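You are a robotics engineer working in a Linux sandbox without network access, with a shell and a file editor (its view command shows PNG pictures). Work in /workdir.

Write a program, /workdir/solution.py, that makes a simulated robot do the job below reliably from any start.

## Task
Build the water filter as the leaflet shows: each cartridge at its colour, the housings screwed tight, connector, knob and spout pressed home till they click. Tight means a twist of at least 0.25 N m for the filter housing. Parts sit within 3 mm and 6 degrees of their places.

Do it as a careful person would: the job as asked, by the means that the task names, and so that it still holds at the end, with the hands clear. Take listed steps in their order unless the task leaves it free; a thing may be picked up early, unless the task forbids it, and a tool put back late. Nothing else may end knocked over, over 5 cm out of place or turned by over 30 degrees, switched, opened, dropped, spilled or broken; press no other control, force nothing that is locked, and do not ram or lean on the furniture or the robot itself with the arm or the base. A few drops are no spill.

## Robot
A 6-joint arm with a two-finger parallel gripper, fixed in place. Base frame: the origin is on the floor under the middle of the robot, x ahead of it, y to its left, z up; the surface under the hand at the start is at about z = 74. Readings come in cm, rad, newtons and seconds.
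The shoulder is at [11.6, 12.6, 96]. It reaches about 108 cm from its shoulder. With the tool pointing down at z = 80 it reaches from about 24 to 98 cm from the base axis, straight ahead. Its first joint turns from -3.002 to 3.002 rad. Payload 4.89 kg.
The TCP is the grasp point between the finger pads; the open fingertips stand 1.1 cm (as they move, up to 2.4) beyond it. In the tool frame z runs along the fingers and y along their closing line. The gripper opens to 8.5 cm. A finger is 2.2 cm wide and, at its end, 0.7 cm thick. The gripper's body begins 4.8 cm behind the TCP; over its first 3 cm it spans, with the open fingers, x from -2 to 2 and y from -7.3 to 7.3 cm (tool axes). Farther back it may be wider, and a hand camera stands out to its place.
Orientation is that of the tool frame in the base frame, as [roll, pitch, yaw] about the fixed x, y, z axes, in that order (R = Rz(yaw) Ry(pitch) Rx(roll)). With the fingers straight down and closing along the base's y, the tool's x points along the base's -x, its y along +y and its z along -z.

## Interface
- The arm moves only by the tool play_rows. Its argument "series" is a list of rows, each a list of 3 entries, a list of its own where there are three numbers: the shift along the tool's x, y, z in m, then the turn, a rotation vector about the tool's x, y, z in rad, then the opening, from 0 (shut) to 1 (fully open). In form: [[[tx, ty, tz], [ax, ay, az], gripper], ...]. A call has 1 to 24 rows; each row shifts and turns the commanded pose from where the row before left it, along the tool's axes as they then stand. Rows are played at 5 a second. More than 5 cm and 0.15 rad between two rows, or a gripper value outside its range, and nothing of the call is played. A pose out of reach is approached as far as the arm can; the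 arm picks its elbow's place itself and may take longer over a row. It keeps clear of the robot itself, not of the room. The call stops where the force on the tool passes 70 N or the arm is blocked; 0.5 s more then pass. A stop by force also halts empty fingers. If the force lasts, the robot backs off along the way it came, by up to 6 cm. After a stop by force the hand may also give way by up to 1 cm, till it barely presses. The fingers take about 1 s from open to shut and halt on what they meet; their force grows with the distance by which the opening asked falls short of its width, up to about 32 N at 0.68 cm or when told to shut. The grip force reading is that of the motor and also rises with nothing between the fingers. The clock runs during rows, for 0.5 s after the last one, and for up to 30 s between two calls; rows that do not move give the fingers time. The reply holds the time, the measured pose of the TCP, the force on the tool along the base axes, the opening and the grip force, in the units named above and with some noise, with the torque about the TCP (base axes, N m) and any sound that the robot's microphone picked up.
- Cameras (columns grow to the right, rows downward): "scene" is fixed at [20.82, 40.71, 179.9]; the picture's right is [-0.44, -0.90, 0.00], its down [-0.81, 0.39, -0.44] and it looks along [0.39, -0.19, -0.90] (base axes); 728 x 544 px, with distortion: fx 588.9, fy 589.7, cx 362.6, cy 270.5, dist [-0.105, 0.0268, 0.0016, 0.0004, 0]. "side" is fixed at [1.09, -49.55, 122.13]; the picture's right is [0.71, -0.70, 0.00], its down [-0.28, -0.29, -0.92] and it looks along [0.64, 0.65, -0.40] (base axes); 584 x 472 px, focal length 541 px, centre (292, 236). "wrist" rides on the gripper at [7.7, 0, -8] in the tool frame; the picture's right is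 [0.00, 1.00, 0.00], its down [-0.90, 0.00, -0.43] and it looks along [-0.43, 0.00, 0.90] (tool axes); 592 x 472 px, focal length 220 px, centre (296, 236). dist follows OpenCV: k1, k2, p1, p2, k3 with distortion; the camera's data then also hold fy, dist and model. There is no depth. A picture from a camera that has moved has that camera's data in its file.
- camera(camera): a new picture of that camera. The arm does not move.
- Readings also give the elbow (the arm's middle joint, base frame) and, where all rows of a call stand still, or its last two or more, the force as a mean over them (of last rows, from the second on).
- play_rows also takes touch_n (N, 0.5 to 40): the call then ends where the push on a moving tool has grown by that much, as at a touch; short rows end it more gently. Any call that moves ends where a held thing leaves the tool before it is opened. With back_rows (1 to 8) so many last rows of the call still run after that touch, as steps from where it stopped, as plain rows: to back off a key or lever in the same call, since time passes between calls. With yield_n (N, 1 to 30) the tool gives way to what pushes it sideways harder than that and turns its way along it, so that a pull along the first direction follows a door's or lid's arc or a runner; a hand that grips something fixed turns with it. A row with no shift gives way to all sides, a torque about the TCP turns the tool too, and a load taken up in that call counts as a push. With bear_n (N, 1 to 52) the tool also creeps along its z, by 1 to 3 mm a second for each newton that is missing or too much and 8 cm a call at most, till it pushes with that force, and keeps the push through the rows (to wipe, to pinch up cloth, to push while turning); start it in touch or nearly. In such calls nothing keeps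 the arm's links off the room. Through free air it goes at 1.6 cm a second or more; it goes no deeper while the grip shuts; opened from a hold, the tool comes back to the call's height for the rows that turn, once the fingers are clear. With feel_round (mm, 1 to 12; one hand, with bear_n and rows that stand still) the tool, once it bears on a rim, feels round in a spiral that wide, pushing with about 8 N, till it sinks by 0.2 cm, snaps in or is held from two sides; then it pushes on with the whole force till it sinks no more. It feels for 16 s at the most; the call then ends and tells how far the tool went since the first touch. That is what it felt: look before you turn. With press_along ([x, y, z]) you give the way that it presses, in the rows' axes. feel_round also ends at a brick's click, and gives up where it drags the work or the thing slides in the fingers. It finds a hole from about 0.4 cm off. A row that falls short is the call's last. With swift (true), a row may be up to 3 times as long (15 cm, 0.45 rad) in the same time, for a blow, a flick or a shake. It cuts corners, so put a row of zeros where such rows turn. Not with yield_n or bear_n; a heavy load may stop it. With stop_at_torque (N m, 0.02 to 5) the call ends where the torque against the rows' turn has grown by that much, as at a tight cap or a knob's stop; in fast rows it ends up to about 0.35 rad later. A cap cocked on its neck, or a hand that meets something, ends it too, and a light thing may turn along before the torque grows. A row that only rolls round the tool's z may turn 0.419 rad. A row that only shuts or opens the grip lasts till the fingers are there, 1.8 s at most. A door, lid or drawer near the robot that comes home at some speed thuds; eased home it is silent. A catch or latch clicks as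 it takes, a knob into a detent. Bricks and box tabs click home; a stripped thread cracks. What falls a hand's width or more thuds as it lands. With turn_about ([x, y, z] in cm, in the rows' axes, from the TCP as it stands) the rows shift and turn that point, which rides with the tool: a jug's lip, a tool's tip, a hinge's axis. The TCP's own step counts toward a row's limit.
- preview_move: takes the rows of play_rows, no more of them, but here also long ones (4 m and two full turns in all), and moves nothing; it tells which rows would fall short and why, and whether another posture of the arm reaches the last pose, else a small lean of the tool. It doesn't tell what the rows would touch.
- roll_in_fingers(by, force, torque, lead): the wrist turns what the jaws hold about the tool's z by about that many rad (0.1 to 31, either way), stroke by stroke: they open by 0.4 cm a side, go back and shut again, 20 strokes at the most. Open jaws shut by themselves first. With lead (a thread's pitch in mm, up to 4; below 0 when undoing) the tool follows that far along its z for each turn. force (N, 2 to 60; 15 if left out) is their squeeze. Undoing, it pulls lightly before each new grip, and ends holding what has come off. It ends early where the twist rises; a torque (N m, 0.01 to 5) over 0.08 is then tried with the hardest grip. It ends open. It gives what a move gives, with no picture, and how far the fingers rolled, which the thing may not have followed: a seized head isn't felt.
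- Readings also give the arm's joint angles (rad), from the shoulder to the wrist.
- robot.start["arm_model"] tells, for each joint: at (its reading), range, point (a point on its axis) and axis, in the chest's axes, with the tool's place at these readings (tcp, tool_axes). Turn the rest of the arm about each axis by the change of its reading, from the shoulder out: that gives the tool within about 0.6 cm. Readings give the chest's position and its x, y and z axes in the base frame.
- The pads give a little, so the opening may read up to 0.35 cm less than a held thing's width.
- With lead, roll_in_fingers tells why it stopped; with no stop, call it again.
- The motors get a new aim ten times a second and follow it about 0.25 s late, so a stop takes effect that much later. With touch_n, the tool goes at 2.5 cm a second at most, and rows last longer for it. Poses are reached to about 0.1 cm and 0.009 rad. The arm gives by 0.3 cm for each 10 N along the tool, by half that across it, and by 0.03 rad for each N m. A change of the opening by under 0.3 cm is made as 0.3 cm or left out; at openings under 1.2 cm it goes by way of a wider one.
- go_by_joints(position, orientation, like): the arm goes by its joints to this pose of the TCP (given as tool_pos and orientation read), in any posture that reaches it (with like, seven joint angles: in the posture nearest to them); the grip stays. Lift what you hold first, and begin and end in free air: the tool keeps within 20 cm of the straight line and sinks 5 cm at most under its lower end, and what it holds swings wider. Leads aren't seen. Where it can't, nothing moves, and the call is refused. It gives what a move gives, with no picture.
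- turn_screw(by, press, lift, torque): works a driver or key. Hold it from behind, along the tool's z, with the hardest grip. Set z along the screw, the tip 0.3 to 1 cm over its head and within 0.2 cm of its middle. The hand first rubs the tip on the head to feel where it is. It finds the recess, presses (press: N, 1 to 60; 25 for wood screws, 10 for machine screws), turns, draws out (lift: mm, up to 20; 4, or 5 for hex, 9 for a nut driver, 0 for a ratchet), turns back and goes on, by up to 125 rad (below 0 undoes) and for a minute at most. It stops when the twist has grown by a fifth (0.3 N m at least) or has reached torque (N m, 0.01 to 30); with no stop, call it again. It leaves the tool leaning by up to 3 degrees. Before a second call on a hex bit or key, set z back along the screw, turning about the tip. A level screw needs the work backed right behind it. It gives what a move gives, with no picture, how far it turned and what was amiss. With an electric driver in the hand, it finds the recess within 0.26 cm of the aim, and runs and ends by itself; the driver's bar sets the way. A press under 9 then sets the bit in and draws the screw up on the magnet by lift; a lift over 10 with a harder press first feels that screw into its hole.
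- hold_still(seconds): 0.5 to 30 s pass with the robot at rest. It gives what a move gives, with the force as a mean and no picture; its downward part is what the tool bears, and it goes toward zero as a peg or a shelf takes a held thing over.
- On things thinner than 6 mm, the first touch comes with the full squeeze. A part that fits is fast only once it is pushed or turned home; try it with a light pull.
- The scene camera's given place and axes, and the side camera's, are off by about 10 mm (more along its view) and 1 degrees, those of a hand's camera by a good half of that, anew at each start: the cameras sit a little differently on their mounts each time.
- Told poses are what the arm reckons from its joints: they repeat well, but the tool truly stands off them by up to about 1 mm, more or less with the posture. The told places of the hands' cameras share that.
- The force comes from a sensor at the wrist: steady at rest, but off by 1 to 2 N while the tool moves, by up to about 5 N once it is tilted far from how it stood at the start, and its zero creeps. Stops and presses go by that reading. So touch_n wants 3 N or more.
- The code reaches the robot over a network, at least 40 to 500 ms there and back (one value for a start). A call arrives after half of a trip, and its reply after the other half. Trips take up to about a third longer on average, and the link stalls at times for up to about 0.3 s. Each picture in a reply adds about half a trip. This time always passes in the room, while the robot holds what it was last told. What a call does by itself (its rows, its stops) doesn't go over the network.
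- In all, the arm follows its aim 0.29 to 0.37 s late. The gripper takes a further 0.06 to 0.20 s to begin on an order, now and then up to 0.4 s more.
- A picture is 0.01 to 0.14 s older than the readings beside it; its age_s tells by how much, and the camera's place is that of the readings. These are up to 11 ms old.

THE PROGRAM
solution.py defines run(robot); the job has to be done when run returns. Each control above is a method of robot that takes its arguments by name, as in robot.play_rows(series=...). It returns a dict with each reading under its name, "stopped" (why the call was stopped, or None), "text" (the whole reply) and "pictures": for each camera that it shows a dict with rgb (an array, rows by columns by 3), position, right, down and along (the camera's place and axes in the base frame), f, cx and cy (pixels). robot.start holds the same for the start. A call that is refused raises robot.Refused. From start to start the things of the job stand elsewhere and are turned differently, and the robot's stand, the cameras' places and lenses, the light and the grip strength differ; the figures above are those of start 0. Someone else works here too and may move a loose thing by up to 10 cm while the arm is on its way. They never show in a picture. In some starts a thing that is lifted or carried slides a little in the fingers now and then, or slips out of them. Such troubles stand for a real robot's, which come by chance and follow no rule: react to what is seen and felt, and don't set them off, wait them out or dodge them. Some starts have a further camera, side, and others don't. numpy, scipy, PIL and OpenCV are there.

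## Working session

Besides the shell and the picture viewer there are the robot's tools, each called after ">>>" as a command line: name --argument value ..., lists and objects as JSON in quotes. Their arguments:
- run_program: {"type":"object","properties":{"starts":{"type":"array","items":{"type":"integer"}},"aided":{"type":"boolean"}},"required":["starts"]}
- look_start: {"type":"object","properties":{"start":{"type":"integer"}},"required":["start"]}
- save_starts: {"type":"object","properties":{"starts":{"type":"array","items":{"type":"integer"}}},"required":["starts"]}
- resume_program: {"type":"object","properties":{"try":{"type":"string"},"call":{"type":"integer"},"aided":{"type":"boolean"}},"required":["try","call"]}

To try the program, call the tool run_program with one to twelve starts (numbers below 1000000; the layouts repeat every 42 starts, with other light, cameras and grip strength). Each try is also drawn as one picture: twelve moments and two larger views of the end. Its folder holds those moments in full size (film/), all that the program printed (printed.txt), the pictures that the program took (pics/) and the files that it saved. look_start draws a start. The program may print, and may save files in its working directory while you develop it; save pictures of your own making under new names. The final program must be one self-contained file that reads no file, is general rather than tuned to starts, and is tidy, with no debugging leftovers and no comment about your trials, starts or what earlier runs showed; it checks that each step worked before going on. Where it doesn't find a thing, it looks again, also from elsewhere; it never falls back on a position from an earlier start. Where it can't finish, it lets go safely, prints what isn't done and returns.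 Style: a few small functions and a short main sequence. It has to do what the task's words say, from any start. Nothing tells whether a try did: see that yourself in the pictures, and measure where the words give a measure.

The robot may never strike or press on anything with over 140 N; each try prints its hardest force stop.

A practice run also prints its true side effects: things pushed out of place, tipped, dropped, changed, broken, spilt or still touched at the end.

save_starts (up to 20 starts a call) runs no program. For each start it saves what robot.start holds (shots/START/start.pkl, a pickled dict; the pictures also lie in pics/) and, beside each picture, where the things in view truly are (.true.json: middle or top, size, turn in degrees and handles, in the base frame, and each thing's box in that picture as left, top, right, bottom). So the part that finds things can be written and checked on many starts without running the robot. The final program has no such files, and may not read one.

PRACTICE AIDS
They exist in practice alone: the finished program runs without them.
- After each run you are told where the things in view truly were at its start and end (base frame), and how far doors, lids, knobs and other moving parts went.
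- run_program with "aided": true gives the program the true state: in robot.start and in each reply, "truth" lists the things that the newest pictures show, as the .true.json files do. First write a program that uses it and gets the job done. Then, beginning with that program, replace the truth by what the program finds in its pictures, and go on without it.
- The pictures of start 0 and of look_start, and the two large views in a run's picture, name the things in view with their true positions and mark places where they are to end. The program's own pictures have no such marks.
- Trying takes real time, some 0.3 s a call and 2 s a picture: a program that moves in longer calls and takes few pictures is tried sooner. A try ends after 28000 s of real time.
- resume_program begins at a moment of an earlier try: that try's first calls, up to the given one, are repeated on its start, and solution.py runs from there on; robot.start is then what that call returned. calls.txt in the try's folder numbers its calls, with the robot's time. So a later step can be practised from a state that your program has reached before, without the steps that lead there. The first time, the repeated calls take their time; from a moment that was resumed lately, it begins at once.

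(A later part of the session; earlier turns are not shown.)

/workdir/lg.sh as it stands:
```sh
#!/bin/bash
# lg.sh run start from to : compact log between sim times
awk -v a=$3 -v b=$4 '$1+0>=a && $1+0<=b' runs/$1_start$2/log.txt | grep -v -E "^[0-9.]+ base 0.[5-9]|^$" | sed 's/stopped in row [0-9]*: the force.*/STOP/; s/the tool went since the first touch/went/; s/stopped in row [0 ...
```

>>> run_program --starts '[224,225,226,227,228,229,230,231,232,233,234,235]' --aided true

```text
start 224: the program ran to its end; ended at 1216 s after 619 calls; force stops 0; side effects: none; picture: runs/024_start224/film.png
truly, at the start (base frame, cm): filter base middle [58.0, 19.3, 76.6], turned -94.0 degrees; housing seal middle [53.0, 58.5, 75.9], turned -90.0 degrees; sediment cartridge middle [69.0, 52.9, 79.2], turned 105.0 degrees; end cap middle [43.6, 34.8, 74.6], turned -162.0 degrees; housing seal middle [53.0, 51.5, 75.9], turned -90.0 degrees; carbon cartridge middle [72.4, 46.1, 79.2], turned 115.0 degrees; end cap middle [61.0, 51.5, 75.6], turned -90.0 degrees; housing seal middle [53.0, 44.5, 75.9], turned -90.0 degrees; mineral cartridge middle [77.7, 55.1, 78.2], turned -12.0 degrees; end cap middle [36.3, 51.9, 74.6], turned 6.0 degrees; spout collar middle [45.8, 1.4, 74.6], turned 127.0 degrees; filter housing middle [67.4, -7.4, 77.7], turned -5.0 degrees; filter housing middle [69.0, -14.5, 79.9], turned -90.0 degrees; filter housing middle [79.1, -19.3, 76.7], turned 81.0 degrees; hose connector middle [49.3, -4.8, 75.9], turned 91.0 degrees; filter spout middle [56.3, -22.5, 82.9], turned -90.0 degrees
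truly, at the end (base frame, cm): filter base middle [58.0, 19.3, 76.6], turned -94.0 degrees; housing seal middle [57.6, 13.6, 77.0], turned -139.0 degrees; sediment cartridge middle [58.8, 30.5, 81.0], turned 86.0 degrees; end cap middle [58.8, 30.5, 85.0], turned -166.0 degrees; housing seal middle [58.2, 21.9, 77.0], turned -112.0 degrees; carbon cartridge middle [58.2, 21.9, 81.0], turned 96.0 degrees; end cap middle [57.6, 13.5, 85.0], turned -109.0 degrees; housing seal middle [58.8, 30.4, 77.0], turned -113.0 degrees; mineral cartridge middle [57.6, 13.5, 81.0], turned -46.0 degrees; end cap middle [58.2, 22.0, 85.0], turned -29.0 degrees; spout collar middle [58.7, 7.2, 77.4], turned -147.0 degrees; filter housing middle [58.2, 22.0, 82.1], turned 121.0 degrees; filter housing middle [58.8, 30.5, 82.1], turned -55.0 degrees; filter housing middle [57.6, 13.5, 82.1], turned 127.0 degrees; hose connector middle [59.1, 35.9, 78.8], turned 173.0 degrees; filter spout middle [56.0, 7.5, 84.8], turned -95.0 degrees
220  the carbon cartridge was not found
1165  the spout stands loose in its socket
The filter is built.
end 1216 cpu 229

start 225: the program ran to its end; ended at 1289 s after 579 calls; force stops 0; side effects: none; picture: runs/024_start225/film.png
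truly, at the start (base frame, cm): filter base middle [63.4, 13.3, 76.6], turned -78.0 degrees; housing seal middle [58.0, 53.5, 75.9], turned -90.0 degrees; sediment cartridge middle [77.8, 41.2, 79.2], turned 43.0 degrees; end cap middle [39.5, 43.5, 74.6], turned 171.0 degrees; housing seal middle [58.0, 46.5, 75.9], turned -90.0 degrees; carbon cartridge middle [67.8, 38.6, 79.2], turned -126.0 degrees; end cap middle [66.0, 46.5, 75.6], turned -90.0 degrees; housing seal middle [58.0, 39.5, 75.9], turned -90.0 degrees; mineral cartridge middle [81.4, 63.6, 75.8], turned 152.0 degrees; end cap middle [56.4, 62.1, 74.6], turned 8.0 degrees; spout collar middle [87.7, -17.6, 74.6], turned -156.0 degrees; filter housing middle [74.0, -11.7, 79.9], turned -90.0 degrees; filter housing middle [74.0, -19.5, 79.9], turned -90.0 degrees; filter housing middle [74.0, -27.3, 79.9], turned -90.0 degrees; hose connector middle [51.1, -12.6, 74.9], turned -31.0 degrees; filter spout middle [61.3, -27.5, 82.9], turned -90.0 degrees
truly, at the end (base frame, cm): filter base middle [63.4, 13.3, 76.6], turned -78.0 degrees; housing seal middle [64.6, 7.5, 77.0], turned -124.0 degrees; sediment cartridge middle [61.1, 24.2, 81.0], turned 29.0 degrees; end cap middle [61.1, 24.3, 85.0], turned 138.0 degrees; housing seal middle [62.9, 15.8, 77.0], turned -122.0 degrees; carbon cartridge middle [62.9, 15.9, 81.0], turned -144.0 degrees; end cap middle [62.8, 15.9, 85.0], turned -123.0 degrees; housing seal middle [61.0, 24.2, 77.0], turned -110.0 degrees; mineral cartridge middle [64.7, 7.6, 81.0], turned 155.0 degrees; end cap middle [64.6, 7.6, 85.0], turned -40.0 degrees; spout collar middle [67.5, 1.9, 77.4], turned -54.0 degrees; filter housing middle [61.0, 24.2, 82.1], turned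 -54.0 degrees; filter housing middle [62.8, 15.9, 82.1], turned -71.0 degrees; filter housing middle [64.6, 7.6, 82.1], turned -54.0 degrees; hose connector middle [59.9, 29.5, 78.8], turned 140.0 degrees; filter spout middle [64.8, 1.3, 84.8], turned -78.0 degrees
1135  the spout did not come between the fingers
1227  the spout stands loose in its socket
The filter is built.
end 1288 cpu 197

start 226: the program ran to its end; ended at 1726 s after 763 calls; force stops 4, the hardest at 70 N; side effects: none; picture: runs/024_start226/film.png
truly, at the start (base frame, cm): filter base middle [56.3, 19.9, 76.6], turned -95.0 degrees; housing seal middle [53.0, 58.5, 75.9], turned -90.0 degrees; sediment cartridge middle [78.4, 48.2, 75.8], turned 92.0 degrees; end cap middle [59.7, 68.1, 74.6], turned 93.0 degrees; housing seal middle [53.0, 51.5, 75.9], turned -90.0 degrees; carbon cartridge middle [63.2, 45.6, 79.2], turned -168.0 degrees; end cap middle [61.0, 51.5, 75.6], turned -90.0 degrees; housing seal middle [53.0, 44.5, 75.9], turned -90.0 degrees; mineral cartridge middle [75.3, 57.6, 78.2], turned 28.0 degrees; end cap middle [68.0, 20.3, 74.6], turned -100.0 degrees; spout collar middle [78.0, -11.8, 74.6], turned 40.0 degrees; filter housing middle [69.0, -6.7, 79.9], turned -90.0 degrees; filter housing middle [69.0, -14.5, 79.9], turned -90.0 degrees; filter housing middle [77.1, -24.1, 77.3], turned 0.0 degrees; hose connector middle [55.6, -2.0, 75.1], turned 74.0 degrees; filter spout middle [56.3, -22.5, 82.9], turned -90.0 degrees
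truly, at the end (base frame, cm): filter base middle [57.3, 19.9, 76.6], turned -92.0 degrees; housing seal middle [57.1, 14.2, 77.0], turned -139.0 degrees; sediment cartridge middle [57.7, 31.1, 81.0], turned -62.0 degrees; end cap middle [57.2, 14.1, 85.0], turned 47.0 degrees; housing seal middle [57.4, 22.6, 77.0], turned -109.0 degrees; carbon cartridge middle [57.4, 22.6, 81.0], turned 175.0 degrees; end cap middle [57.5, 22.6, 85.0], turned -107.0 degrees; housing seal middle [57.6, 31.1, 77.0], turned -107.0 degrees; mineral cartridge middle [57.1, 14.1, 81.0], turned -3.0 degrees; end cap middle [57.8, 31.1, 85.0], turned -126.0 degrees; spout collar middle [58.5, 7.9, 77.4], turned 134.0 degrees; filter housing middle [57.7, 31.1, 82.1], turned -39.0 degrees; filter housing middle [57.4, 22.6, 82.1], turned -54.0 degrees; filter housing middle [57.1, 14.1, 82.1], turned 145.0 degrees; hose connector middle [57.9, 36.5, 78.8], turned 138.0 degrees; filter spout middle [61.1, 7.2, 84.8], turned 77.0 degrees
1088  the collar is no longer there
1111  the collar did not come between the fingers
1140  the collar did not come between the fingers
1168  the collar did not come between the fingers
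1190  the collar was not found
1478  the spout stands loose in its socket
1505  a move was cut short (stopped in row 2: the force on the tool passed i
1543  the spout has something in the way of the fingers
1572  a move was cut short (the arm fell short)
1601  a move was cut short (stopped in row 2: the force on the tool passed i
1630  a move was cut short (stopped in row 2: the force on the tool passed i
1658  a move was cut short (stopped in row 2: the force on the tool passed i
1689  the spout has something in the way of the fingers
1721  the spout has something in the way of the fingers
Stopped because the spout has something in the way of the fingers.
Not done: spout.
end 1726 cpu 358

start 227: the program ran to its end; ended at 1226 s after 642 calls; force stops 0; side effects: none; picture: runs/024_start227/film.png
truly, at the start (base frame, cm): filter base middle [57.1, 10.4, 76.6], turned -92.0 degrees; housing seal middle [53.0, 48.5, 75.9], turned -90.0 degrees; sediment cartridge middle [79.2, 38.9, 75.9], turned 83.0 degrees; end cap middle [81.6, 47.2, 74.6], turned 2.0 degrees; housing seal middle [53.0, 41.5, 75.9], turned -90.0 degrees; carbon cartridge middle [71.1, 36.3, 79.2], turned 8.0 degrees; end cap middle [61.0, 41.5, 75.6], turned -90.0 degrees; housing seal middle [53.0, 34.5, 75.9], turned -90.0 degrees; mineral cartridge middle [60.8, 49.5, 79.2], turned -14.0 degrees; end cap middle [67.8, 9.3, 74.6], turned 44.0 degrees; spout collar middle [53.9, -26.6, 75.6], turned -54.0 degrees; filter housing middle [77.8, -22.6, 76.7], turned -89.0 degrees; filter housing middle [69.0, -24.5, 79.9], turned -90.0 degrees; filter housing middle [71.7, -32.1, 77.7], turned -71.0 degrees; hose connector middle [56.0, -16.0, 75.9], turned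 52.0 degrees; filter spout middle [56.3, -32.5, 82.9], turned -90.0 degrees
truly, at the end (base frame, cm): filter base middle [57.1, 10.4, 76.6], turned -93.0 degrees; housing seal middle [56.9, 4.7, 77.0], turned -136.0 degrees; sediment cartridge middle [57.6, 21.6, 81.0], turned 41.0 degrees; end cap middle [56.8, 4.6, 85.0], turned -30.0 degrees; housing seal middle [57.2, 13.0, 77.0], turned -122.0 degrees; carbon cartridge middle [57.3, 13.1, 81.0], turned -9.0 degrees; end cap middle [57.3, 13.0, 85.0], turned -107.0 degrees; housing seal middle [57.6, 21.5, 77.0], turned -94.0 degrees; mineral cartridge middle [56.9, 4.6, 81.0], turned -61.0 degrees; end cap middle [57.6, 21.5, 85.0], turned 132.0 degrees; spout collar middle [58.2, -1.6, 77.4], turned 46.0 degrees; filter housing middle [56.9, 4.6, 82.1], turned 119.0 degrees; filter housing middle [57.6, 21.6, 82.1], turned -69.0 degrees; filter housing middle [57.2, 13.1, 82.1], turned 144.0 degrees; hose connector middle [57.9, 27.0, 78.8], turned 83.0 degrees; filter spout middle [55.4, -1.6, 84.8], turned -92.0 degrees
917  the knob did not come between the fingers
1178  the spout stands loose in its socket
The filter is built.
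end 1226 cpu 198

start 228: the program ran to its end; ended at 1433 s after 755 calls; force stops 0; side effects: none; picture: runs/024_start228/film.png
truly, at the start (base frame, cm): filter base middle [70.9, 18.5, 76.6], turned -85.0 degrees; housing seal middle [63.0, 58.5, 75.9], turned -90.0 degrees; sediment cartridge middle [87.8, 51.4, 78.2], turned 89.0 degrees; end cap middle [53.0, 48.8, 74.6], turned 174.0 degrees; housing seal middle [63.0, 51.5, 75.9], turned -90.0 degrees; carbon cartridge middle [89.9, 44.1, 75.8], turned -93.0 degrees; end cap middle [71.0, 51.5, 75.6], turned -90.0 degrees; housing seal middle [63.0, 44.5, 75.9], turned -90.0 degrees; mineral cartridge middle [78.3, 61.8, 79.2], turned -177.0 degrees; end cap middle [59.8, 12.5, 74.6], turned -13.0 degrees; spout collar middle [54.6, 4.8, 74.6], turned 14.0 degrees; filter housing middle [90.4, -10.4, 76.8], turned -7.0 degrees; filter housing middle [91.9, -21.1, 76.8], turned -39.0 degrees; filter housing middle [79.0, -22.3, 79.9], turned -90.0 degrees; hose connector middle [61.6, -9.8, 75.9], turned 32.0 degrees; filter spout middle [66.3, -22.5, 82.9], turned -90.0 degrees
truly, at the end (base frame, cm): filter base middle [70.8, 18.5, 76.6], turned -85.0 degrees; housing seal middle [71.4, 12.6, 77.0], turned -115.0 degrees; sediment cartridge middle [69.9, 29.6, 81.0], turned 79.0 degrees; end cap middle [70.7, 21.1, 85.0], turned 149.0 degrees; housing seal middle [70.6, 21.1, 77.0], turned -114.0 degrees; carbon cartridge middle [70.7, 21.1, 81.0], turned -86.0 degrees; end cap middle [71.4, 12.6, 85.0], turned -115.0 degrees; housing seal middle [69.9, 29.6, 77.0], turned -115.0 degrees; mineral cartridge middle [71.4, 12.6, 81.0], turned 163.0 degrees; end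 cap middle [69.9, 29.6, 85.0], turned 38.0 degrees; spout collar middle [73.4, 6.7, 77.4], turned 109.0 degrees; filter housing middle [70.6, 21.1, 82.1], turned -102.0 degrees; filter housing middle [71.3, 12.7, 82.1], turned -133.0 degrees; filter housing middle [69.9, 29.6, 82.1], turned -48.0 degrees; hose connector middle [69.4, 35.0, 78.8], turned 179.0 degrees; filter spout middle [70.7, 6.4, 84.8], turned -86.0 degrees
517  a move was cut short (stopped in row 7: the held thing left the tool; 
1266  the spout stands loose in its socket
1387  the spout stands loose in its socket
The filter is built.
end 1433 cpu 265

start 229: the program ran to its end; ended at 1253 s after 619 calls; force stops 0; side effects: none; picture: runs/024_start229/film.png
truly, at the start (base frame, cm): filter base middle [62.1, 15.2, 76.6], turned -94.0 degrees; housing seal middle [58.0, 53.5, 75.9], turned -90.0 degrees; sediment cartridge middle [84.0, 48.1, 75.9], turned -90.0 degrees; end cap middle [61.6, 65.7, 74.6], turned 144.0 degrees; housing seal middle [58.0, 46.5, 75.9], turned -90.0 degrees; carbon cartridge middle [76.0, 38.9, 79.2], turned -74.0 degrees; end cap middle [66.0, 46.5, 75.6], turned -90.0 degrees; housing seal middle [58.0, 39.5, 75.9], turned -90.0 degrees; mineral cartridge middle [76.7, 60.7, 78.2], turned 55.0 degrees; end cap middle [48.2, 51.8, 74.6], turned 64.0 degrees; spout collar middle [71.9, -0.6, 74.6], turned -162.0 degrees; filter housing middle [74.0, -11.7, 79.9], turned -90.0 degrees; filter housing middle [71.2, -21.4, 77.7], turned -40.0 degrees; filter housing middle [83.4, -28.1, 76.7], turned -157.0 degrees; hose connector middle [47.4, -16.4, 74.9], turned -154.0 degrees; filter spout middle [61.3, -27.5, 82.9], turned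 -90.0 degrees
truly, at the end (base frame, cm): filter base middle [62.1, 15.2, 76.6], turned -93.0 degrees; housing seal middle [61.7, 9.5, 77.0], turned -121.0 degrees; sediment cartridge middle [62.8, 26.4, 81.0], turned -149.0 degrees; end cap middle [61.8, 9.4, 85.0], turned 92.0 degrees; housing seal middle [62.3, 17.8, 77.0], turned -120.0 degrees; carbon cartridge middle [62.3, 18.0, 81.0], turned -78.0 degrees; end cap middle [62.3, 17.9, 85.0], turned -106.0 degrees; housing seal middle [62.8, 26.3, 77.0], turned -109.0 degrees; mineral cartridge middle [61.8, 9.4, 81.0], turned 26.0 degrees; end cap middle [62.8, 26.4, 85.0], turned 31.0 degrees; spout collar middle [63.0, 3.2, 77.4], turned -76.0 degrees; filter housing middle [62.8, 26.4, 82.1], turned -67.0 degrees; filter housing middle [62.3, 17.9, 82.1], turned 151.0 degrees; filter housing middle [61.8, 9.4, 82.1], turned 85.0 degrees; hose connector middle [63.1, 31.8, 78.8], turned 36.0 degrees; filter spout middle [60.2, 3.3, 84.8], turned -94.0 degrees
193  the sediment cartridge did not come between the fingers
1205  the spout stands loose in its socket
The filter is built.
end 1253 cpu 200

start 230: the program ran to its end; ended at 1455 s after 701 calls; force stops 0; side effects: none; picture: runs/024_start230/film.png
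truly, at the start (base frame, cm): filter base middle [60.5, 20.2, 76.6], turned -88.0 degrees; housing seal middle [53.0, 58.5, 75.9], turned -90.0 degrees; sediment cartridge middle [77.3, 55.7, 78.2], turned -17.0 degrees; end cap middle [49.1, 27.9, 74.6], turned 136.0 degrees; housing seal middle [53.0, 51.5, 75.9], turned -90.0 degrees; carbon cartridge middle [76.6, 49.5, 78.2], turned -139.0 degrees; end cap middle [61.0, 51.5, 75.6], turned -90.0 degrees; housing seal middle [53.0, 44.5, 75.9], turned -90.0 degrees; mineral cartridge middle [72.0, 69.3, 75.8], turned 173.0 degrees; end cap middle [48.4, 68.6, 74.6], turned -40.0 degrees; spout collar middle [48.7, 18.0, 74.6], turned 158.0 degrees; filter housing middle [78.2, -8.5, 76.7], turned -164.0 degrees; filter housing middle [66.4, -16.5, 77.7], turned -157.0 degrees; filter housing middle [76.3, -21.9, 76.7], turned 78.0 degrees; hose connector middle [53.2, -10.0, 75.9], turned -175.0 degrees; filter spout middle [56.3, -22.5, 82.9], turned -90.0 degrees
truly, at the end (base frame, cm): filter base middle [60.4, 20.2, 76.6], turned -88.0 degrees; housing seal middle [60.7, 14.5, 77.0], turned -133.0 degrees; sediment cartridge middle [60.0, 31.4, 81.0], turned -43.0 degrees; end cap middle [60.0, 31.4, 85.0], turned 123.0 degrees; housing seal middle [60.4, 22.9, 77.0], turned -133.0 degrees; carbon cartridge middle [60.4, 22.8, 81.0], turned -166.0 degrees; end cap middle [60.7, 14.3, 85.0], turned -117.0 degrees; housing seal middle [59.9, 31.3, 77.0], turned -104.0 degrees; mineral cartridge middle [60.7, 14.3, 81.0], turned 92.0 degrees; end cap middle [60.3, 22.8, 85.0], turned -68.0 degrees; spout collar middle [62.6, 8.3, 77.4], turned -79.0 degrees; filter housing middle [60.3, 22.9, 82.1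], turned 152.0 degrees; filter housing middle [60.0, 31.3, 82.1], turned 139.0 degrees; filter housing middle [60.7, 14.4, 82.1], turned 168.0 degrees; hose connector middle [59.7, 36.7, 78.8], turned -128.0 degrees; filter spout middle [59.8, 8.1, 84.8], turned -88.0 degrees
391  the cap did not come between the fingers
1049  a move was cut short (stopped in row 5: the held thing left the tool; 
1405  the spout stands loose in its socket
The filter is built.
end 1454 cpu 244

start 231: the program ran to its end; ended at 1528 s after 737 calls; force stops 0; side effects: none; picture: runs/024_start231/film.png
truly, at the start (base frame, cm): filter base middle [58.9, 29.4, 76.6], turned -87.0 degrees; housing seal middle [51.8, 69.1, 75.9], turned -87.0 degrees; sediment cartridge middle [68.1, 62.9, 79.2], turned -87.0 degrees; end cap middle [77.7, 59.6, 74.6], turned -143.0 degrees; housing seal middle [52.1, 62.1, 75.9], turned -87.0 degrees; carbon cartridge middle [67.1, 55.3, 79.2], turned -10.0 degrees; end cap middle [60.1, 62.5, 75.6], turned -87.0 degrees; housing seal middle [52.5, 55.1, 75.9], turned -87.0 degrees; mineral cartridge middle [76.6, 72.7, 78.2], turned 149.0 degrees; end cap middle [44.9, 37.3, 74.6], turned 111.0 degrees; spout collar middle [31.6, 2.8, 74.6], turned 105.0 degrees; filter housing middle [77.8, 0.0, 76.7], turned 101.0 degrees; filter housing middle [69.0, -4.5, 79.9], turned -90.0 degrees; filter housing middle [77.3, -12.3, 76.7], turned -64.0 degrees; hose connector middle [52.1, 6.2, 75.9], turned -71.0 degrees; filter spout middle [56.3, -12.5, 82.9], turned -90.0 degrees
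truly, at the end (base frame, cm): filter base middle [58.8, 29.4, 76.6], turned -87.0 degrees; housing seal middle [59.1, 23.6, 77.0], turned -130.0 degrees; sediment cartridge middle [58.3, 40.6, 81.0], turned -85.0 degrees; end cap middle [59.1, 23.5, 85.0], turned -139.0 degrees; housing seal middle [58.7, 32.1, 77.0], turned -114.0 degrees; carbon cartridge middle [58.7, 32.1, 81.0], turned -22.0 degrees; end cap middle [58.7, 32.1, 85.0], turned -114.0 degrees; housing seal middle [58.3, 40.6, 77.0], turned -114.0 degrees; mineral cartridge middle [59.1, 23.6, 81.0], turned 76.0 degrees; end cap middle [58.3, 40.6, 85.0], turned 99.0 degrees; spout collar middle [61.0, 17.5, 77.4], turned 168.0 degrees; filter housing middle [58.7, 32.1, 82.1], turned 160.0 degrees; filter housing middle [58.3, 40.6, 82.1], turned 0.0 degrees; filter housing middle [59.1, 23.6, 82.1], turned 157.0 degrees; hose connector middle [58.0, 46.0, 78.8], turned 155.0 degrees; filter spout middle [58.2, 17.4, 84.8], turned -88.0 degrees
450  the cap did not come between the fingers
550  a move was cut short (stopped in row 7: the held thing left the tool; 
1103  a move was cut short (stopped in row 5: the held thing left the tool; 
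1478  the spout stands loose in its socket
The filter is built.
end 1528 cpu 235

start 232: the program ran to its end; ended at 1343 s after 629 calls; force stops 0; side effects: none; picture: runs/024_start232/film.png
truly, at the start (base frame, cm): filter base middle [59.8, 10.2, 76.6], turned -99.0 degrees; housing seal middle [53.0, 48.5, 75.9], turned -90.0 degrees; sediment cartridge middle [70.4, 44.6, 79.2], turned 178.0 degrees; end cap middle [42.0, 31.9, 74.6], turned -114.0 degrees; housing seal middle [53.0, 41.5, 75.9], turned -90.0 degrees; carbon cartridge middle [76.0, 35.4, 78.2], turned -28.0 degrees; end cap middle [61.0, 41.5, 75.6], turned -90.0 degrees; housing seal middle [53.0, 34.5, 75.9], turned -90.0 degrees; mineral cartridge middle [66.5, 58.4, 78.2], turned 98.0 degrees; end cap middle [46.9, 57.9, 74.6], turned 35.0 degrees; spout collar middle [77.9, -15.5, 74.6], turned 168.0 degrees; filter housing middle [69.0, -16.7, 79.9], turned -90.0 degrees; filter housing middle [78.5, -22.4, 76.7], turned 27.0 degrees; filter housing middle [78.6, -34.4, 76.7], turned 142.0 degrees; hose connector middle [46.4, -17.5, 74.9], turned 160.0 degrees; filter spout middle [56.3, -32.5, 82.9], turned -90.0 degrees
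truly, at the end (base frame, cm): filter base middle [59.7, 10.2, 76.6], turned -99.0 degrees; housing seal middle [58.8, 4.6, 77.0], turned -128.0 degrees; sediment cartridge middle [61.6, 21.2, 81.0], turned 155.0 degrees; end cap middle [61.6, 21.3, 85.0], turned -124.0 degrees; housing seal middle [60.1, 12.8, 77.0], turned -129.0 degrees; carbon cartridge middle [60.2, 12.9, 81.0], turned -98.0 degrees; end cap middle [60.2, 12.9, 85.0], turned -114.0 degrees; housing seal middle [61.5, 21.3, 77.0], turned -104.0 degrees; mineral cartridge middle [58.8, 4.5, 81.0], turned 58.0 degrees; end cap middle [58.8, 4.5, 85.0], turned -5.0 degrees; spout collar middle [59.3, -1.8, 77.4], turned 110.0 degrees; filter housing middle [61.5, 21.3, 82.1], turned -61.0 degrees; filter housing middle [60.2, 12.9, 82.1], turned 118.0 degrees; filter housing middle [58.8, 4.5, 82.1], turned -46.0 degrees; hose connector middle [62.4, 26.6, 78.8], turned 15.0 degrees; filter spout middle [56.6, -1.4, 84.8], turned -99.0 degrees
1294  the spout stands loose in its socket
The filter is built.
end 1342 cpu 237

start 233: the program ran to its end; ended at 1207 s after 625 calls; force stops 0; side effects: none; picture: runs/024_start233/film.png
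truly, at the start (base frame, cm): filter base middle [72.7, -6.5, 76.6], turned -89.0 degrees; housing seal middle [68.0, 33.5, 75.9], turned -90.0 degrees; sediment cartridge middle [90.8, 24.6, 78.2], turned 156.0 degrees; end cap middle [79.1, 47.2, 74.6], turned -95.0 degrees; housing seal middle [68.0, 26.5, 75.9], turned -90.0 degrees; carbon cartridge middle [82.9, 8.6, 78.2], turned 79.0 degrees; end cap middle [76.0, 26.5, 75.6], turned -90.0 degrees; housing seal middle [68.0, 19.5, 75.9], turned -90.0 degrees; mineral cartridge middle [77.5, 32.8, 79.2], turned 2.0 degrees; end cap middle [54.1, 6.7, 74.6], turned 71.0 degrees; spout collar middle [62.4, -14.1, 74.6], turned -92.0 degrees; filter housing middle [84.0, -31.7, 79.9], turned -90.0 degrees; filter housing middle [84.0, -39.5, 79.9], turned -90.0 degrees; filter housing middle [84.0, -47.3, 79.9], turned -90.0 degrees; hose connector middle [62.6, -28.2, 74.9], turned 177.0 degrees; filter spout middle [71.3, -47.5, 82.9], turned -90.0 degrees
truly, at the end (base frame, cm): filter base middle [72.7, -6.5, 76.6], turned -89.0 degrees; housing seal middle [72.8, -12.4, 77.0], turned -134.0 degrees; sediment cartridge middle [72.5, 4.6, 81.0], turned 128.0 degrees; end cap middle [72.6, -3.8, 85.0], turned -156.0 degrees; housing seal middle [72.6, -3.9, 77.0], turned -121.0 degrees; carbon cartridge middle [72.6, -3.8, 81.0], turned 67.0 degrees; end cap middle [72.9, -12.4, 85.0], turned -126.0 degrees; housing seal middle [72.4, 4.7, 77.0], turned -106.0 degrees; mineral cartridge middle [72.9, -12.4, 81.0], turned -41.0 degrees; end cap middle [72.5, 4.7, 85.0], turned 71.0 degrees; spout collar middle [74.7, -18.5, 77.4], turned 30.0 degrees; filter housing middle [72.4, 4.6, 82.1], turned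 -80.0 degrees; filter housing middle [72.6, -3.8, 82.1], turned -81.0 degrees; filter housing middle [72.9, -12.3, 82.1], turned -80.0 degrees; hose connector middle [72.3, 10.0, 78.8], turned -154.0 degrees; filter spout middle [71.8, -18.5, 84.8], turned -89.0 degrees
337  the cap did not come between the fingers
370  a move was cut short (stopped in row 7: the held thing left the tool; 
468  a move was cut short (stopped in row 16: the held thing left the tool;
1160  the spout stands loose in its socket
The filter is built.
end 1207 cpu 219

start 234: the program ran to its end; ended at 1291 s after 660 calls; force stops 0; side effects: none; picture: runs/024_start234/film.png
truly, at the start (base frame, cm): filter base middle [61.7, -26.4, 76.6], turned -86.0 degrees; housing seal middle [55.4, 14.1, 75.9], turned -79.0 degrees; sediment cartridge middle [71.9, 14.5, 79.2], turned 20.0 degrees; end cap middle [44.7, -14.4, 74.6], turned -111.0 degrees; housing seal middle [56.7, 7.2, 75.9], turned -79.0 degrees; carbon cartridge middle [72.9, -7.4, 78.2], turned -17.0 degrees; end cap middle [64.6, 8.8, 75.6], turned -79.0 degrees; housing seal middle [58.1, 0.4, 75.9], turned -79.0 degrees; mineral cartridge middle [77.0, 18.4, 78.2], turned -168.0 degrees; end cap middle [92.3, 4.9, 74.6], turned 175.0 degrees; spout collar middle [48.5, -35.3, 74.6], turned 33.0 degrees; filter housing middle [74.0, -51.7, 79.9], turned -90.0 degrees; filter housing middle [74.0, -59.5, 79.9], turned -90.0 degrees; filter housing middle [82.9, -63.6, 76.7], turned -67.0 degrees; hose connector middle [55.0, -50.9, 75.9], turned -3.0 degrees; filter spout middle [61.3, -67.5, 82.9], turned -90.0 degrees
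truly, at the end (base frame, cm): filter base middle [61.6, -26.4, 76.6], turned -86.0 degrees; housing seal middle [61.4, -23.6, 77.0], turned -128.0 degrees; sediment cartridge middle [60.8, -15.2, 81.0], turned -5.0 degrees; end cap middle [60.7, -15.2, 85.0], turned -107.0 degrees; housing seal middle [60.8, -15.1, 77.0], turned -76.0 degrees; carbon cartridge middle [61.4, -23.7, 81.0], turned -42.0 degrees; end cap middle [61.4, -23.7, 85.0], turned -119.0 degrees; housing seal middle [62.1, -32.1, 77.0], turned -104.0 degrees; mineral cartridge middle [62.1, -32.2, 81.0], turned 151.0 degrees; end cap middle [62.1, -32.2, 85.0], turned 85.0 degrees; spout collar middle [64.0, -38.2, 77.4], turned 172.0 degrees; filter housing middle [60.8, -15.2, 82.1], turned -77.0 degrees; filter housing middle [61.4, -23.7, 82.1], turned -91.0 degrees; filter housing middle [62.0, -32.1, 82.1], turned 45.0 degrees; hose connector middle [60.4, -9.8, 78.8], turned 10.0 degrees; filter spout middle [61.3, -38.4, 84.8], turned -86.0 degrees
128  a move was cut short (stopped in row 24: the held thing left the tool;
423  the cap did not come between the fingers
972  a move was cut short (stopped in row 24: the held thing left the tool;
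1231  the spout stands loose in its socket
The filter is built.
end 1290 cpu 205

start 235: the program ran to its end; ended at 2963 s after 1264 calls; force stops 0; side effects: none; picture: runs/024_start235/film.png
truly, at the start (base frame, cm): filter base middle [60.4, 19.8, 76.6], turned -93.0 degrees; housing seal middle [53.0, 58.5, 75.9], turned -90.0 degrees; sediment cartridge middle [71.5, 53.4, 79.2], turned -96.0 degrees; end cap middle [57.4, 68.7, 74.6], turned 25.0 degrees; housing seal middle [53.0, 51.5, 75.9], turned -90.0 degrees; carbon cartridge middle [72.1, 45.7, 79.2], turned 108.0 degrees; end cap middle [61.0, 51.5, 75.6], turned -90.0 degrees; housing seal middle [53.0, 44.5, 75.9], turned -90.0 degrees; mineral cartridge middle [79.9, 67.7, 75.9], turned -87.0 degrees; end cap middle [48.8, 68.4, 74.6], turned 11.0 degrees; spout collar middle [45.2, 10.1, 74.6], turned 87.0 degrees; filter housing middle [69.0, -6.7, 79.9], turned -90.0 degrees; filter housing middle [69.6, -13.7, 77.7], turned 159.0 degrees; filter housing middle [81.0, -23.6, 76.8], turned -56.0 degrees; hose connector middle [47.8, -5.1, 75.1], turned -116.0 degrees; filter spout middle [56.3, -22.5, 82.9], turned -90.0 degrees
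truly, at the end (base frame, cm): filter base middle [60.4, 19.8, 76.6], turned -93.0 degrees; housing seal middle [60.2, 14.1, 77.0], turned -139.0 degrees; sediment cartridge middle [60.9, 31.0, 81.0], turned -111.0 degrees; end cap middle [60.1, 14.1, 85.0], turned -8.0 degrees; housing seal middle [60.5, 22.6, 77.0], turned -123.0 degrees; carbon cartridge middle [60.6, 22.5, 81.0], turned 91.0 degrees; end cap middle [61.0, 31.0, 85.0], turned -92.0 degrees; housing seal middle [60.9, 31.0, 77.0], turned -107.0 degrees; mineral cartridge middle [60.1, 14.0, 81.0], turned -55.0 degrees; end cap middle [60.6, 22.6, 85.0], turned -22.0 degrees; spout collar middle [61.4, 7.8, 77.4], turned 130.0 degrees; filter housing middle [60.9, 31.0, 82.1], turned -69.0 degrees; filter housing middle [60.5, 22.5, 82.1], turned 6.0 degrees; filter housing middle [60.1, 14.0, 82.1], turned -124.0 degrees; hose connector middle [61.2, 36.4, 78.8], turned 107.0 degrees; filter spout middle [60.0, 2.2, 76.1], turned 97.0 degrees
1065  the collar is no longer there
1393  the spout did not go home
1509  the spout did not go home
1749  the spout did not go home
1882  the spout stands loose in its socket
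1909  a move was cut short (stopped in row 4: the held thing left the tool; 
1978  the spout did not come between the fingers
2302  the spout could not be taken the right way up
2628  the spout could not be taken the right way up
2953  the spout could not be taken the right way up
Stopped because the spout could not be taken the right way up.
Not done: spout.
end 2962 cpu 981
```

```bash
cd /workdir
./lg.sh 024 226 1370 1610 200 | grep -v inhand; grep -E "^(1[45][0-9][0-9])" runs/024_start226/err.txt | awk '$1>1478 && $1<1510' | cut -c1-150
```

```text
1376.40 #169 inspect spout True 0.54 [24.66 4.34 1.88] moved [0.05 -0.08 -0.02] err[-0.02 0.07 -0.04] t92/92
1376.40 grasp 3 s cost 32.60 slant -90.00 lean 8.26 gap 1.50 seats False roll 2.05
1391.70 picked w 1.12 f 33.80 [0.01 0.00 0.01]
1394.00 set_down
    1407.20 set_down touch=3 at [-10.14 -21.62 3.07] F [0.20 -0.50 0.00] Tz 0.01 w 1.12 STOP
1414.80 #173 inspect spout True 0.53 [-2.15 -28.40 0.66] moved [-0.01 0.16 -0.09] err[0.02 -0.06 -0.12] t90/91
1414.80 grasp 3 s cost 20.73 slant -57.00 lean 33.02 gap 1.50 seats True roll -0.16
1426.70 picked w 1.16 f 33.60 [-0.05 0.00 0.00]
    1445.20 tap_in touch=5 at [14.13 1.61 16.53] F [-1.30 -0.10 3.80] Tz -0.19 w 1.16 STOP
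    1448.50 tap_in touch=5 at [14.29 1.52 16.53] F [-1.70 -0.70 3.80] Tz -0.19 w 1.16 STOP
    1452.00 tap_in touch=5 at [13.98 1.59 16.51] F [-1.60 -0.20 3.70] Tz -0.18 w 1.16 STOP
    1455.20 tap_in touch=5 at [14.13 1.69 16.54] F [-1.70 -0.60 4.10] Tz -0.17 w 1.16 STOP
    1458.70 tap_in touch=5 at [14.19 1.43 16.52] F [-1.50 -0.90 3.40] Tz -0.20 w 1.16 STOP
    1462.00 tap_in touch=5 at [14.06 1.68 16.50] F [-1.60 -0.10 4.20] Tz -0.17 w 1.16 STOP
    1465.30 tap_in touch=5 at [14.03 1.47 16.53] F [-1.80 -0.50 4.00] Tz -0.20 w 1.16 STOP
    1468.80 tap_in touch=5 at [14.47 1.56 16.54] F [-1.60 -0.30 4.20] Tz -0.16 w 1.16 STOP
1473.00 tapped in short 1.44 [0.30 -0.01 -1.44]
1478.00 SETBACK insert_spout the spout stands loose in its socket
1478.00 recover
1490.20 #178 inspect spout True 0.75 [11.95 1.54 2.93] moved [-0.05 0.03 -0.22] err[0.03 0.00 -0.11] t3/3
1490.20 grasp 8 s cost 7.46 slant -28.00 lean 28.82 gap 1.50 seats True roll -1.67
    1505.10 pick at [13.44 2.03 17.69] F [-5.50 -2.10 3.40] Tz -0.02 w 3.37 heard: snap stops so far: 1, the hardest at 70 N STOP
1505.10 SETBACK pick a move was cut short (STOP
1505.10 recover
1524.10 #181 inspect spout True 0.77 [12.10 1.64 2.75] moved [0.08 -0.16 -0.18] err[0.12 0.01 -0.12] t0/0
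1524.10 grasp 9 s cost 7.40 slant -28.00 lean 27.68 gap 1.50 seats True roll -1.66
    1543.50 pick touch=4 at [13.03 1.47 14.53] F [-1.40 -3.50 0.40] Tz 0.00 w 3.33 stops so far: 1, the hardest at 70 N STOP
1543.50 SETBACK pick the spout has something in the way of the fingers
1543.50 recover
1557.80 #184 inspect spout True 0.32 [10.72 2.48 2.46] moved [0.97 1.29 -0.28] err[-0.11 -1.02 -0.42] t5/0
1557.80 grasp 8 s cost 7.62 slant -35.00 lean 29.69 gap 1.50 seats True roll 2.04
    1572.10 pick at [11.23 2.39 20.52] F [-1.80 -4.00 18.90] Tz 0.05 w 2.75 stops so far: 1, the hardest at 70 N
1572.10 SETBACK pick a move was cut short (the arm fell short)
1572.10 recover
    1573.20 recover at [11.23 2.39 20.51] F [-1.50 -4.40 19.00] Tz 0.02 w 2.75 stops so far: 1, the hardest at 70 N
    1575.30 recover at [11.22 2.29 20.60] F [-1.00 -0.60 0.30] Tz -0.03 w 3.81 stops so far: 1, the hardest at 70 N
    1576.40 recover at [11.26 2.35 22.72] F [0.00 -0.80 -1.70] Tz 0.02 w 3.77 stops so far: 1, the hardest at 70 N
1585.50 #186 inspect spout True 0.32 [9.42 2.67 2.74] moved [0.31 1.28 0.28] err[-0.87 -0.95 -0.21] t12/0
1585.50 grasp 8 s cost 7.21 slant -35.00 lean 23.14 gap 1.50 seats True roll 1.84
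    1601.30 pick at [11.08 2.52 19.09] F [-3.00 0.70 -0.80] Tz -0.02 w 3.37 stops so far: 2, the hardest at 70 N STOP
1601.30 SETBACK pick a move was cut short (STOP
1601.30 recover
1479.1 recover 1 False [0.00 0.00 0.00] [0.01 -0.00 -0.03] [-0. -0.  0.]
1480.4 recover 1 False [0.00 0.00 0.00] [0.00 -0.00 -0.00] [-0. -0.  0.]
1481.5 recover 1 False [0.00 0.00 3.00] [-0.02 -0.00 0.01] [-2.  0. -2.]
1486.5 inspect 20 False [4.19 12.16 -3.45] [-0.02 0.05 -0.04] [ 5.  4. -2.]
1490.2 inspect 12 False [4.12 -13.56 2.23] [0.04 -0.02 -0.01] [ 4. -2. -1.]
1503.3 pick 13 False [-7.60 4.98 -3.79] [0.09 -0.01 0.32] [-1. -5.  6.]
1505.1 pick 2 True [-0.05 0.01 -4.06] [0.04 -0.37 1.23] [-2.  0.  6.]
```

```bash
cd /workdir && ./lg.sh 024 235 1150 2120 170 | grep -v -E "^    [0-9.]+ tap_in|recover|audit|refind" | head -90
```

```text
1187.20 #140 inspect spout True 0.62 [1.51 -0.26 4.66] moved [0.07 0.20 -0.36] err[0.00 0.15 -0.00] t104/105
1187.20 grasp 3 s cost 30.79 slant 90.00 lean 15.05 gap 1.50 seats False roll -0.51
1199.70 picked w 1.15 f 37.40 [-0.06 0.00 -0.03]
1202.00 set_down
1205.50 #142 inhand 0.57 0.69 [-0.02 0.01 -0.02] deg 1.54 err[-0.17 -0.05 -0.08] t92/91
    1210.90 set_down touch=3 at [-2.77 -19.04 2.98] F [0.00 0.20 -1.50] Tz 0.01 w 1.15 STOP
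1219.10 #144 inspect spout True 0.56 [-13.26 -19.51 0.70] moved [0.01 -0.05 0.06] err[-0.08 -0.01 -0.08] t90/91
1219.10 grasp 4 s cost 20.34 slant -57.00 lean 32.97 gap 1.50 seats True roll 1.43
1236.00 picked w 1.15 f 37.90 [-0.03 0.00 0.01]
1243.90 #146 inhand 0.45 0.52 [-0.05 -0.05 0.12] deg 0.71 err[0.07 0.14 -0.15] t1/1
1248.40 #147 inhand 0.55 0.57 [0.01 -0.01 -0.04] deg 0.14 err[0.02 0.09 -0.12] t0/2
1305.80 tapped in short 1.38 [-0.39 -0.11 -1.38]
    1307.30 insert_spout touch=5 at [12.09 -0.92 15.38] F [1.70 1.00 -2.10] Tz -0.08 w 1.15 STOP
1307.30 NOT INSERTED short 1.17
1311.60 #148 inhand 0.43 0.54 [-0.17 0.02 -0.08] deg 0.21 err[0.04 0.44 0.06] t0/7
1316.00 #149 inhand 0.45 0.50 [0.05 -0.00 -0.08] deg 0.51 err[0.05 0.46 0.04] t0/7
1337.60 tapped in short 1.38 [-0.16 -0.06 -1.38]
    1338.90 insert_spout touch=5 at [12.02 -0.57 15.40] F [2.10 0.90 -1.20] Tz -0.06 w 1.15 STOP
1338.90 NOT INSERTED short 1.37
1343.00 #152 inhand 0.47 0.56 [0.10 -0.01 -0.18] deg 1.05 err[0.11 0.58 -0.03] t1/8
1347.20 #153 inhand 0.44 0.56 [0.01 -0.02 -0.00] deg 0.07 err[0.03 0.24 -0.03] t0/7
1390.20 tapped in short 1.44 [-0.36 0.03 -1.44]
    1391.40 insert_spout touch=5 at [12.13 -0.86 15.41] F [2.70 1.20 -2.00] Tz -0.06 w 1.12 STOP
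1391.40 NOT INSERTED short 1.44
1393.30 SETBACK fit_part the spout did not go home
1397.30 #156 inhand 0.48 0.54 [-0.06 0.04 -0.03] deg 0.22 err[0.06 0.42 0.09] t0/7
1401.70 #157 inhand 0.43 0.45 [0.02 0.01 0.11] deg 0.46 err[0.09 0.41 0.00] t1/7
1423.30 tapped in short 1.41 [-0.05 0.07 -1.41]
    1424.60 insert_spout touch=5 at [12.10 -0.62 15.37] F [2.90 1.20 -1.80] Tz -0.09 w 1.12 STOP
1424.60 NOT INSERTED short 1.40
1428.70 #160 inhand 0.60 0.59 [0.06 0.04 -0.12] deg 0.67 err[0.07 0.49 -0.05] t1/9
1433.00 #161 inhand 0.58 0.54 [0.31 -0.01 -0.36] deg 2.47 err[0.06 0.30 -0.15] t3/9
1474.90 tapped in short 1.51 [-0.40 -0.01 -1.51]
    1476.20 insert_spout touch=5 at [12.18 -0.83 15.45] F [2.90 1.20 -1.60] Tz -0.08 w 1.12 STOP
1476.20 NOT INSERTED short 1.50
1480.30 #164 inhand 0.58 0.55 [0.05 0.06 0.12] deg 0.59 err[0.08 0.44 -0.14] t1/8
1484.70 #165 inhand 0.53 0.52 [0.13 -0.01 -0.16] deg 0.98 err[0.03 0.41 -0.10] t1/8
1506.10 tapped in short 1.39 [-0.16 0.05 -1.39]
    1507.40 insert_spout touch=5 at [12.03 -0.56 15.39] F [2.50 1.60 -2.30] Tz -0.13 w 1.12 STOP
1507.40 NOT INSERTED short 1.31
1509.30 SETBACK fit_part the spout did not go home
1511.40 put_aside
1511.40 set_down
1516.40 #166 inhand 0.62 0.59 [-0.06 0.05 -0.06] deg 0.28 err[-0.46 -0.00 -0.08] t0/10
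    1521.70 set_down touch=3 at [-2.07 -20.79 11.36] F [3.00 2.80 -0.90] Tz 0.36 w 1.12 STOP
1531.80 search_near
1541.80 #172 inspect spout False 0.56 [-4.10 -20.96 0.12] moved [0.00 0.00 0.00] err[3.26 -5.59 7.35] t0/91
1575.90 #174 inspect spout True 0.71 [-2.77 -19.62 0.69] moved [0.21 -0.13 -0.10] err[0.11 0.14 -0.13] t90/91
1575.90 grasp 5 s cost 20.12 slant -57.00 lean 33.01 gap 1.50 seats True roll -0.31
1589.90 picked w 1.15 f 37.60 [0.01 0.00 -0.01]
1597.80 #176 inhand 0.45 0.50 [-0.11 0.04 0.17] deg 1.08 err[0.02 0.24 -0.02] t1/1
1602.30 #177 inhand 0.41 0.49 [0.02 -0.01 -0.04] deg 0.25 err[0.08 0.22 -0.07] t0/2
1661.00 tapped in short 1.38 [-0.49 -0.05 -1.38]
    1662.30 insert_spout touch=5 at [12.06 -0.96 15.55] F [2.60 1.10 -2.20] Tz -0.09 w 1.15 STOP
1662.30 NOT INSERTED short 1.29
1666.50 #178 inhand 0.51 0.53 [-0.05 -0.02 -0.22] deg 0.85 err[0.08 0.56 -0.01] t1/5
1671.00 #179 inhand 0.50 0.56 [0.04 -0.02 -0.11] deg 0.66 err[0.06 0.54 0.11] t1/5
1703.00 tapped in short 1.48 [-0.39 -0.05 -1.48]
    1704.30 insert_spout touch=5 at [11.99 -0.86 15.47] F [2.60 0.50 -1.20] Tz -0.01 w 1.15 STOP
1704.30 NOT INSERTED short 1.47
1708.50 #180 inhand 0.50 0.52 [0.15 0.02 -0.14] deg 1.07 err[0.02 0.73 -0.05] t1/7
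1713.00 #181 inhand 0.51 0.57 [0.08 0.01 -0.06] deg 0.50 err[0.07 0.66 -0.09] t1/6
1746.00 tapped in short 1.35 [-0.20 0.10 -1.35]
    1747.20 insert_spout touch=5 at [11.85 -0.75 15.38] F [2.00 1.30 -1.60] Tz -0.09 w 1.15 STOP
1747.20 NOT INSERTED short 1.35
1749.10 SETBACK fit_part the spout did not go home
1751.20 put_aside
1751.20 set_down
1756.80 #184 inhand 0.45 0.53 [0.01 0.03 -0.07] deg 0.37 err[-0.82 -0.15 -0.09] t0/7
    1762.20 set_down touch=3 at [-2.05 -20.37 11.38] F [2.00 2.40 -0.10] Tz 0.31 w 1.15 STOP
1772.20 search_near
1781.80 #190 inspect spout False 0.71 [-4.07 -20.96 0.12] moved [0.00 0.00 0.00] err[-3.00 -4.82 7.35] t0/91
1815.90 #192 inspect spout True 0.61 [-1.67 -21.92 0.71] moved [-0.01 -0.01 -0.01] err[-0.02 -0.04 -0.09] t90/91
1815.90 grasp 3 s cost 30.41 slant -90.00 lean 0.01 gap 1.50 seats False roll 0.48
1828.60 picked w 1.15 f 38.10 [0.03 0.00 0.01]
1830.80 set_down
1833.90 #194 inhand 0.61 0.64 [0.02 -0.03 -0.46] deg 1.70 err[0.06 -0.07 0.02] t92/91
    1839.20 set_down touch=3 at [-3.73 -18.76 2.84] F [0.10 0.10 -2.30] Tz -0.01 w 1.15 STOP
1846.60 #196 inspect spout True 0.57 [4.17 -25.76 0.78] moved [0.11 -0.10 -0.26] err[0.09 0.01 -0.05] t90/91
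1846.60 grasp 2 s cost 13.42 slant -50.00 lean 39.98 gap 1.50 seats True roll -0.29
1858.70 picked w 1.15 f 37.90 [-0.03 0.00 0.00]
1865.90 #198 inhand 0.55 0.56 [0.10 0.06 -0.09] deg 0.83 err[0.01 0.08 -0.11] t0/1
1870.40 #199 inhand 0.61 0.66 [0.04 -0.00 -0.04] deg 0.36 err[0.04 0.06 -0.08] t0/1
1877.60 tapped in short 1.32 [0.00 -0.05 -1.32]
1882.50 SETBACK insert_spout the spout stands loose in its socket
1892.10 #201 inspect spout True 0.71 [11.97 1.63 2.93] moved [0.03 0.00 -0.22] err[0.01 -0.07 -0.15] t2/3
1892.10 grasp 2 s cost 2.57 slant -28.00 lean 30.45 gap 1.50 seats True roll -0.10
1905.40 picked w 1.15 f 37.80 [-0.04 0.00 -0.01]
1909.00 SLID line_up spout [6.45 -5.71 15.36] tilt 97 / 0.68 w 0.00 down [0.48 -0.00 0.88]
    1909.00 line_up at [11.87 1.18 25.78] F [1.20 0.50 -2.30] Tz -0.03 w 0.00 stopped in row 4: the held thing left the tool; the commanded pose is now the measured one
```

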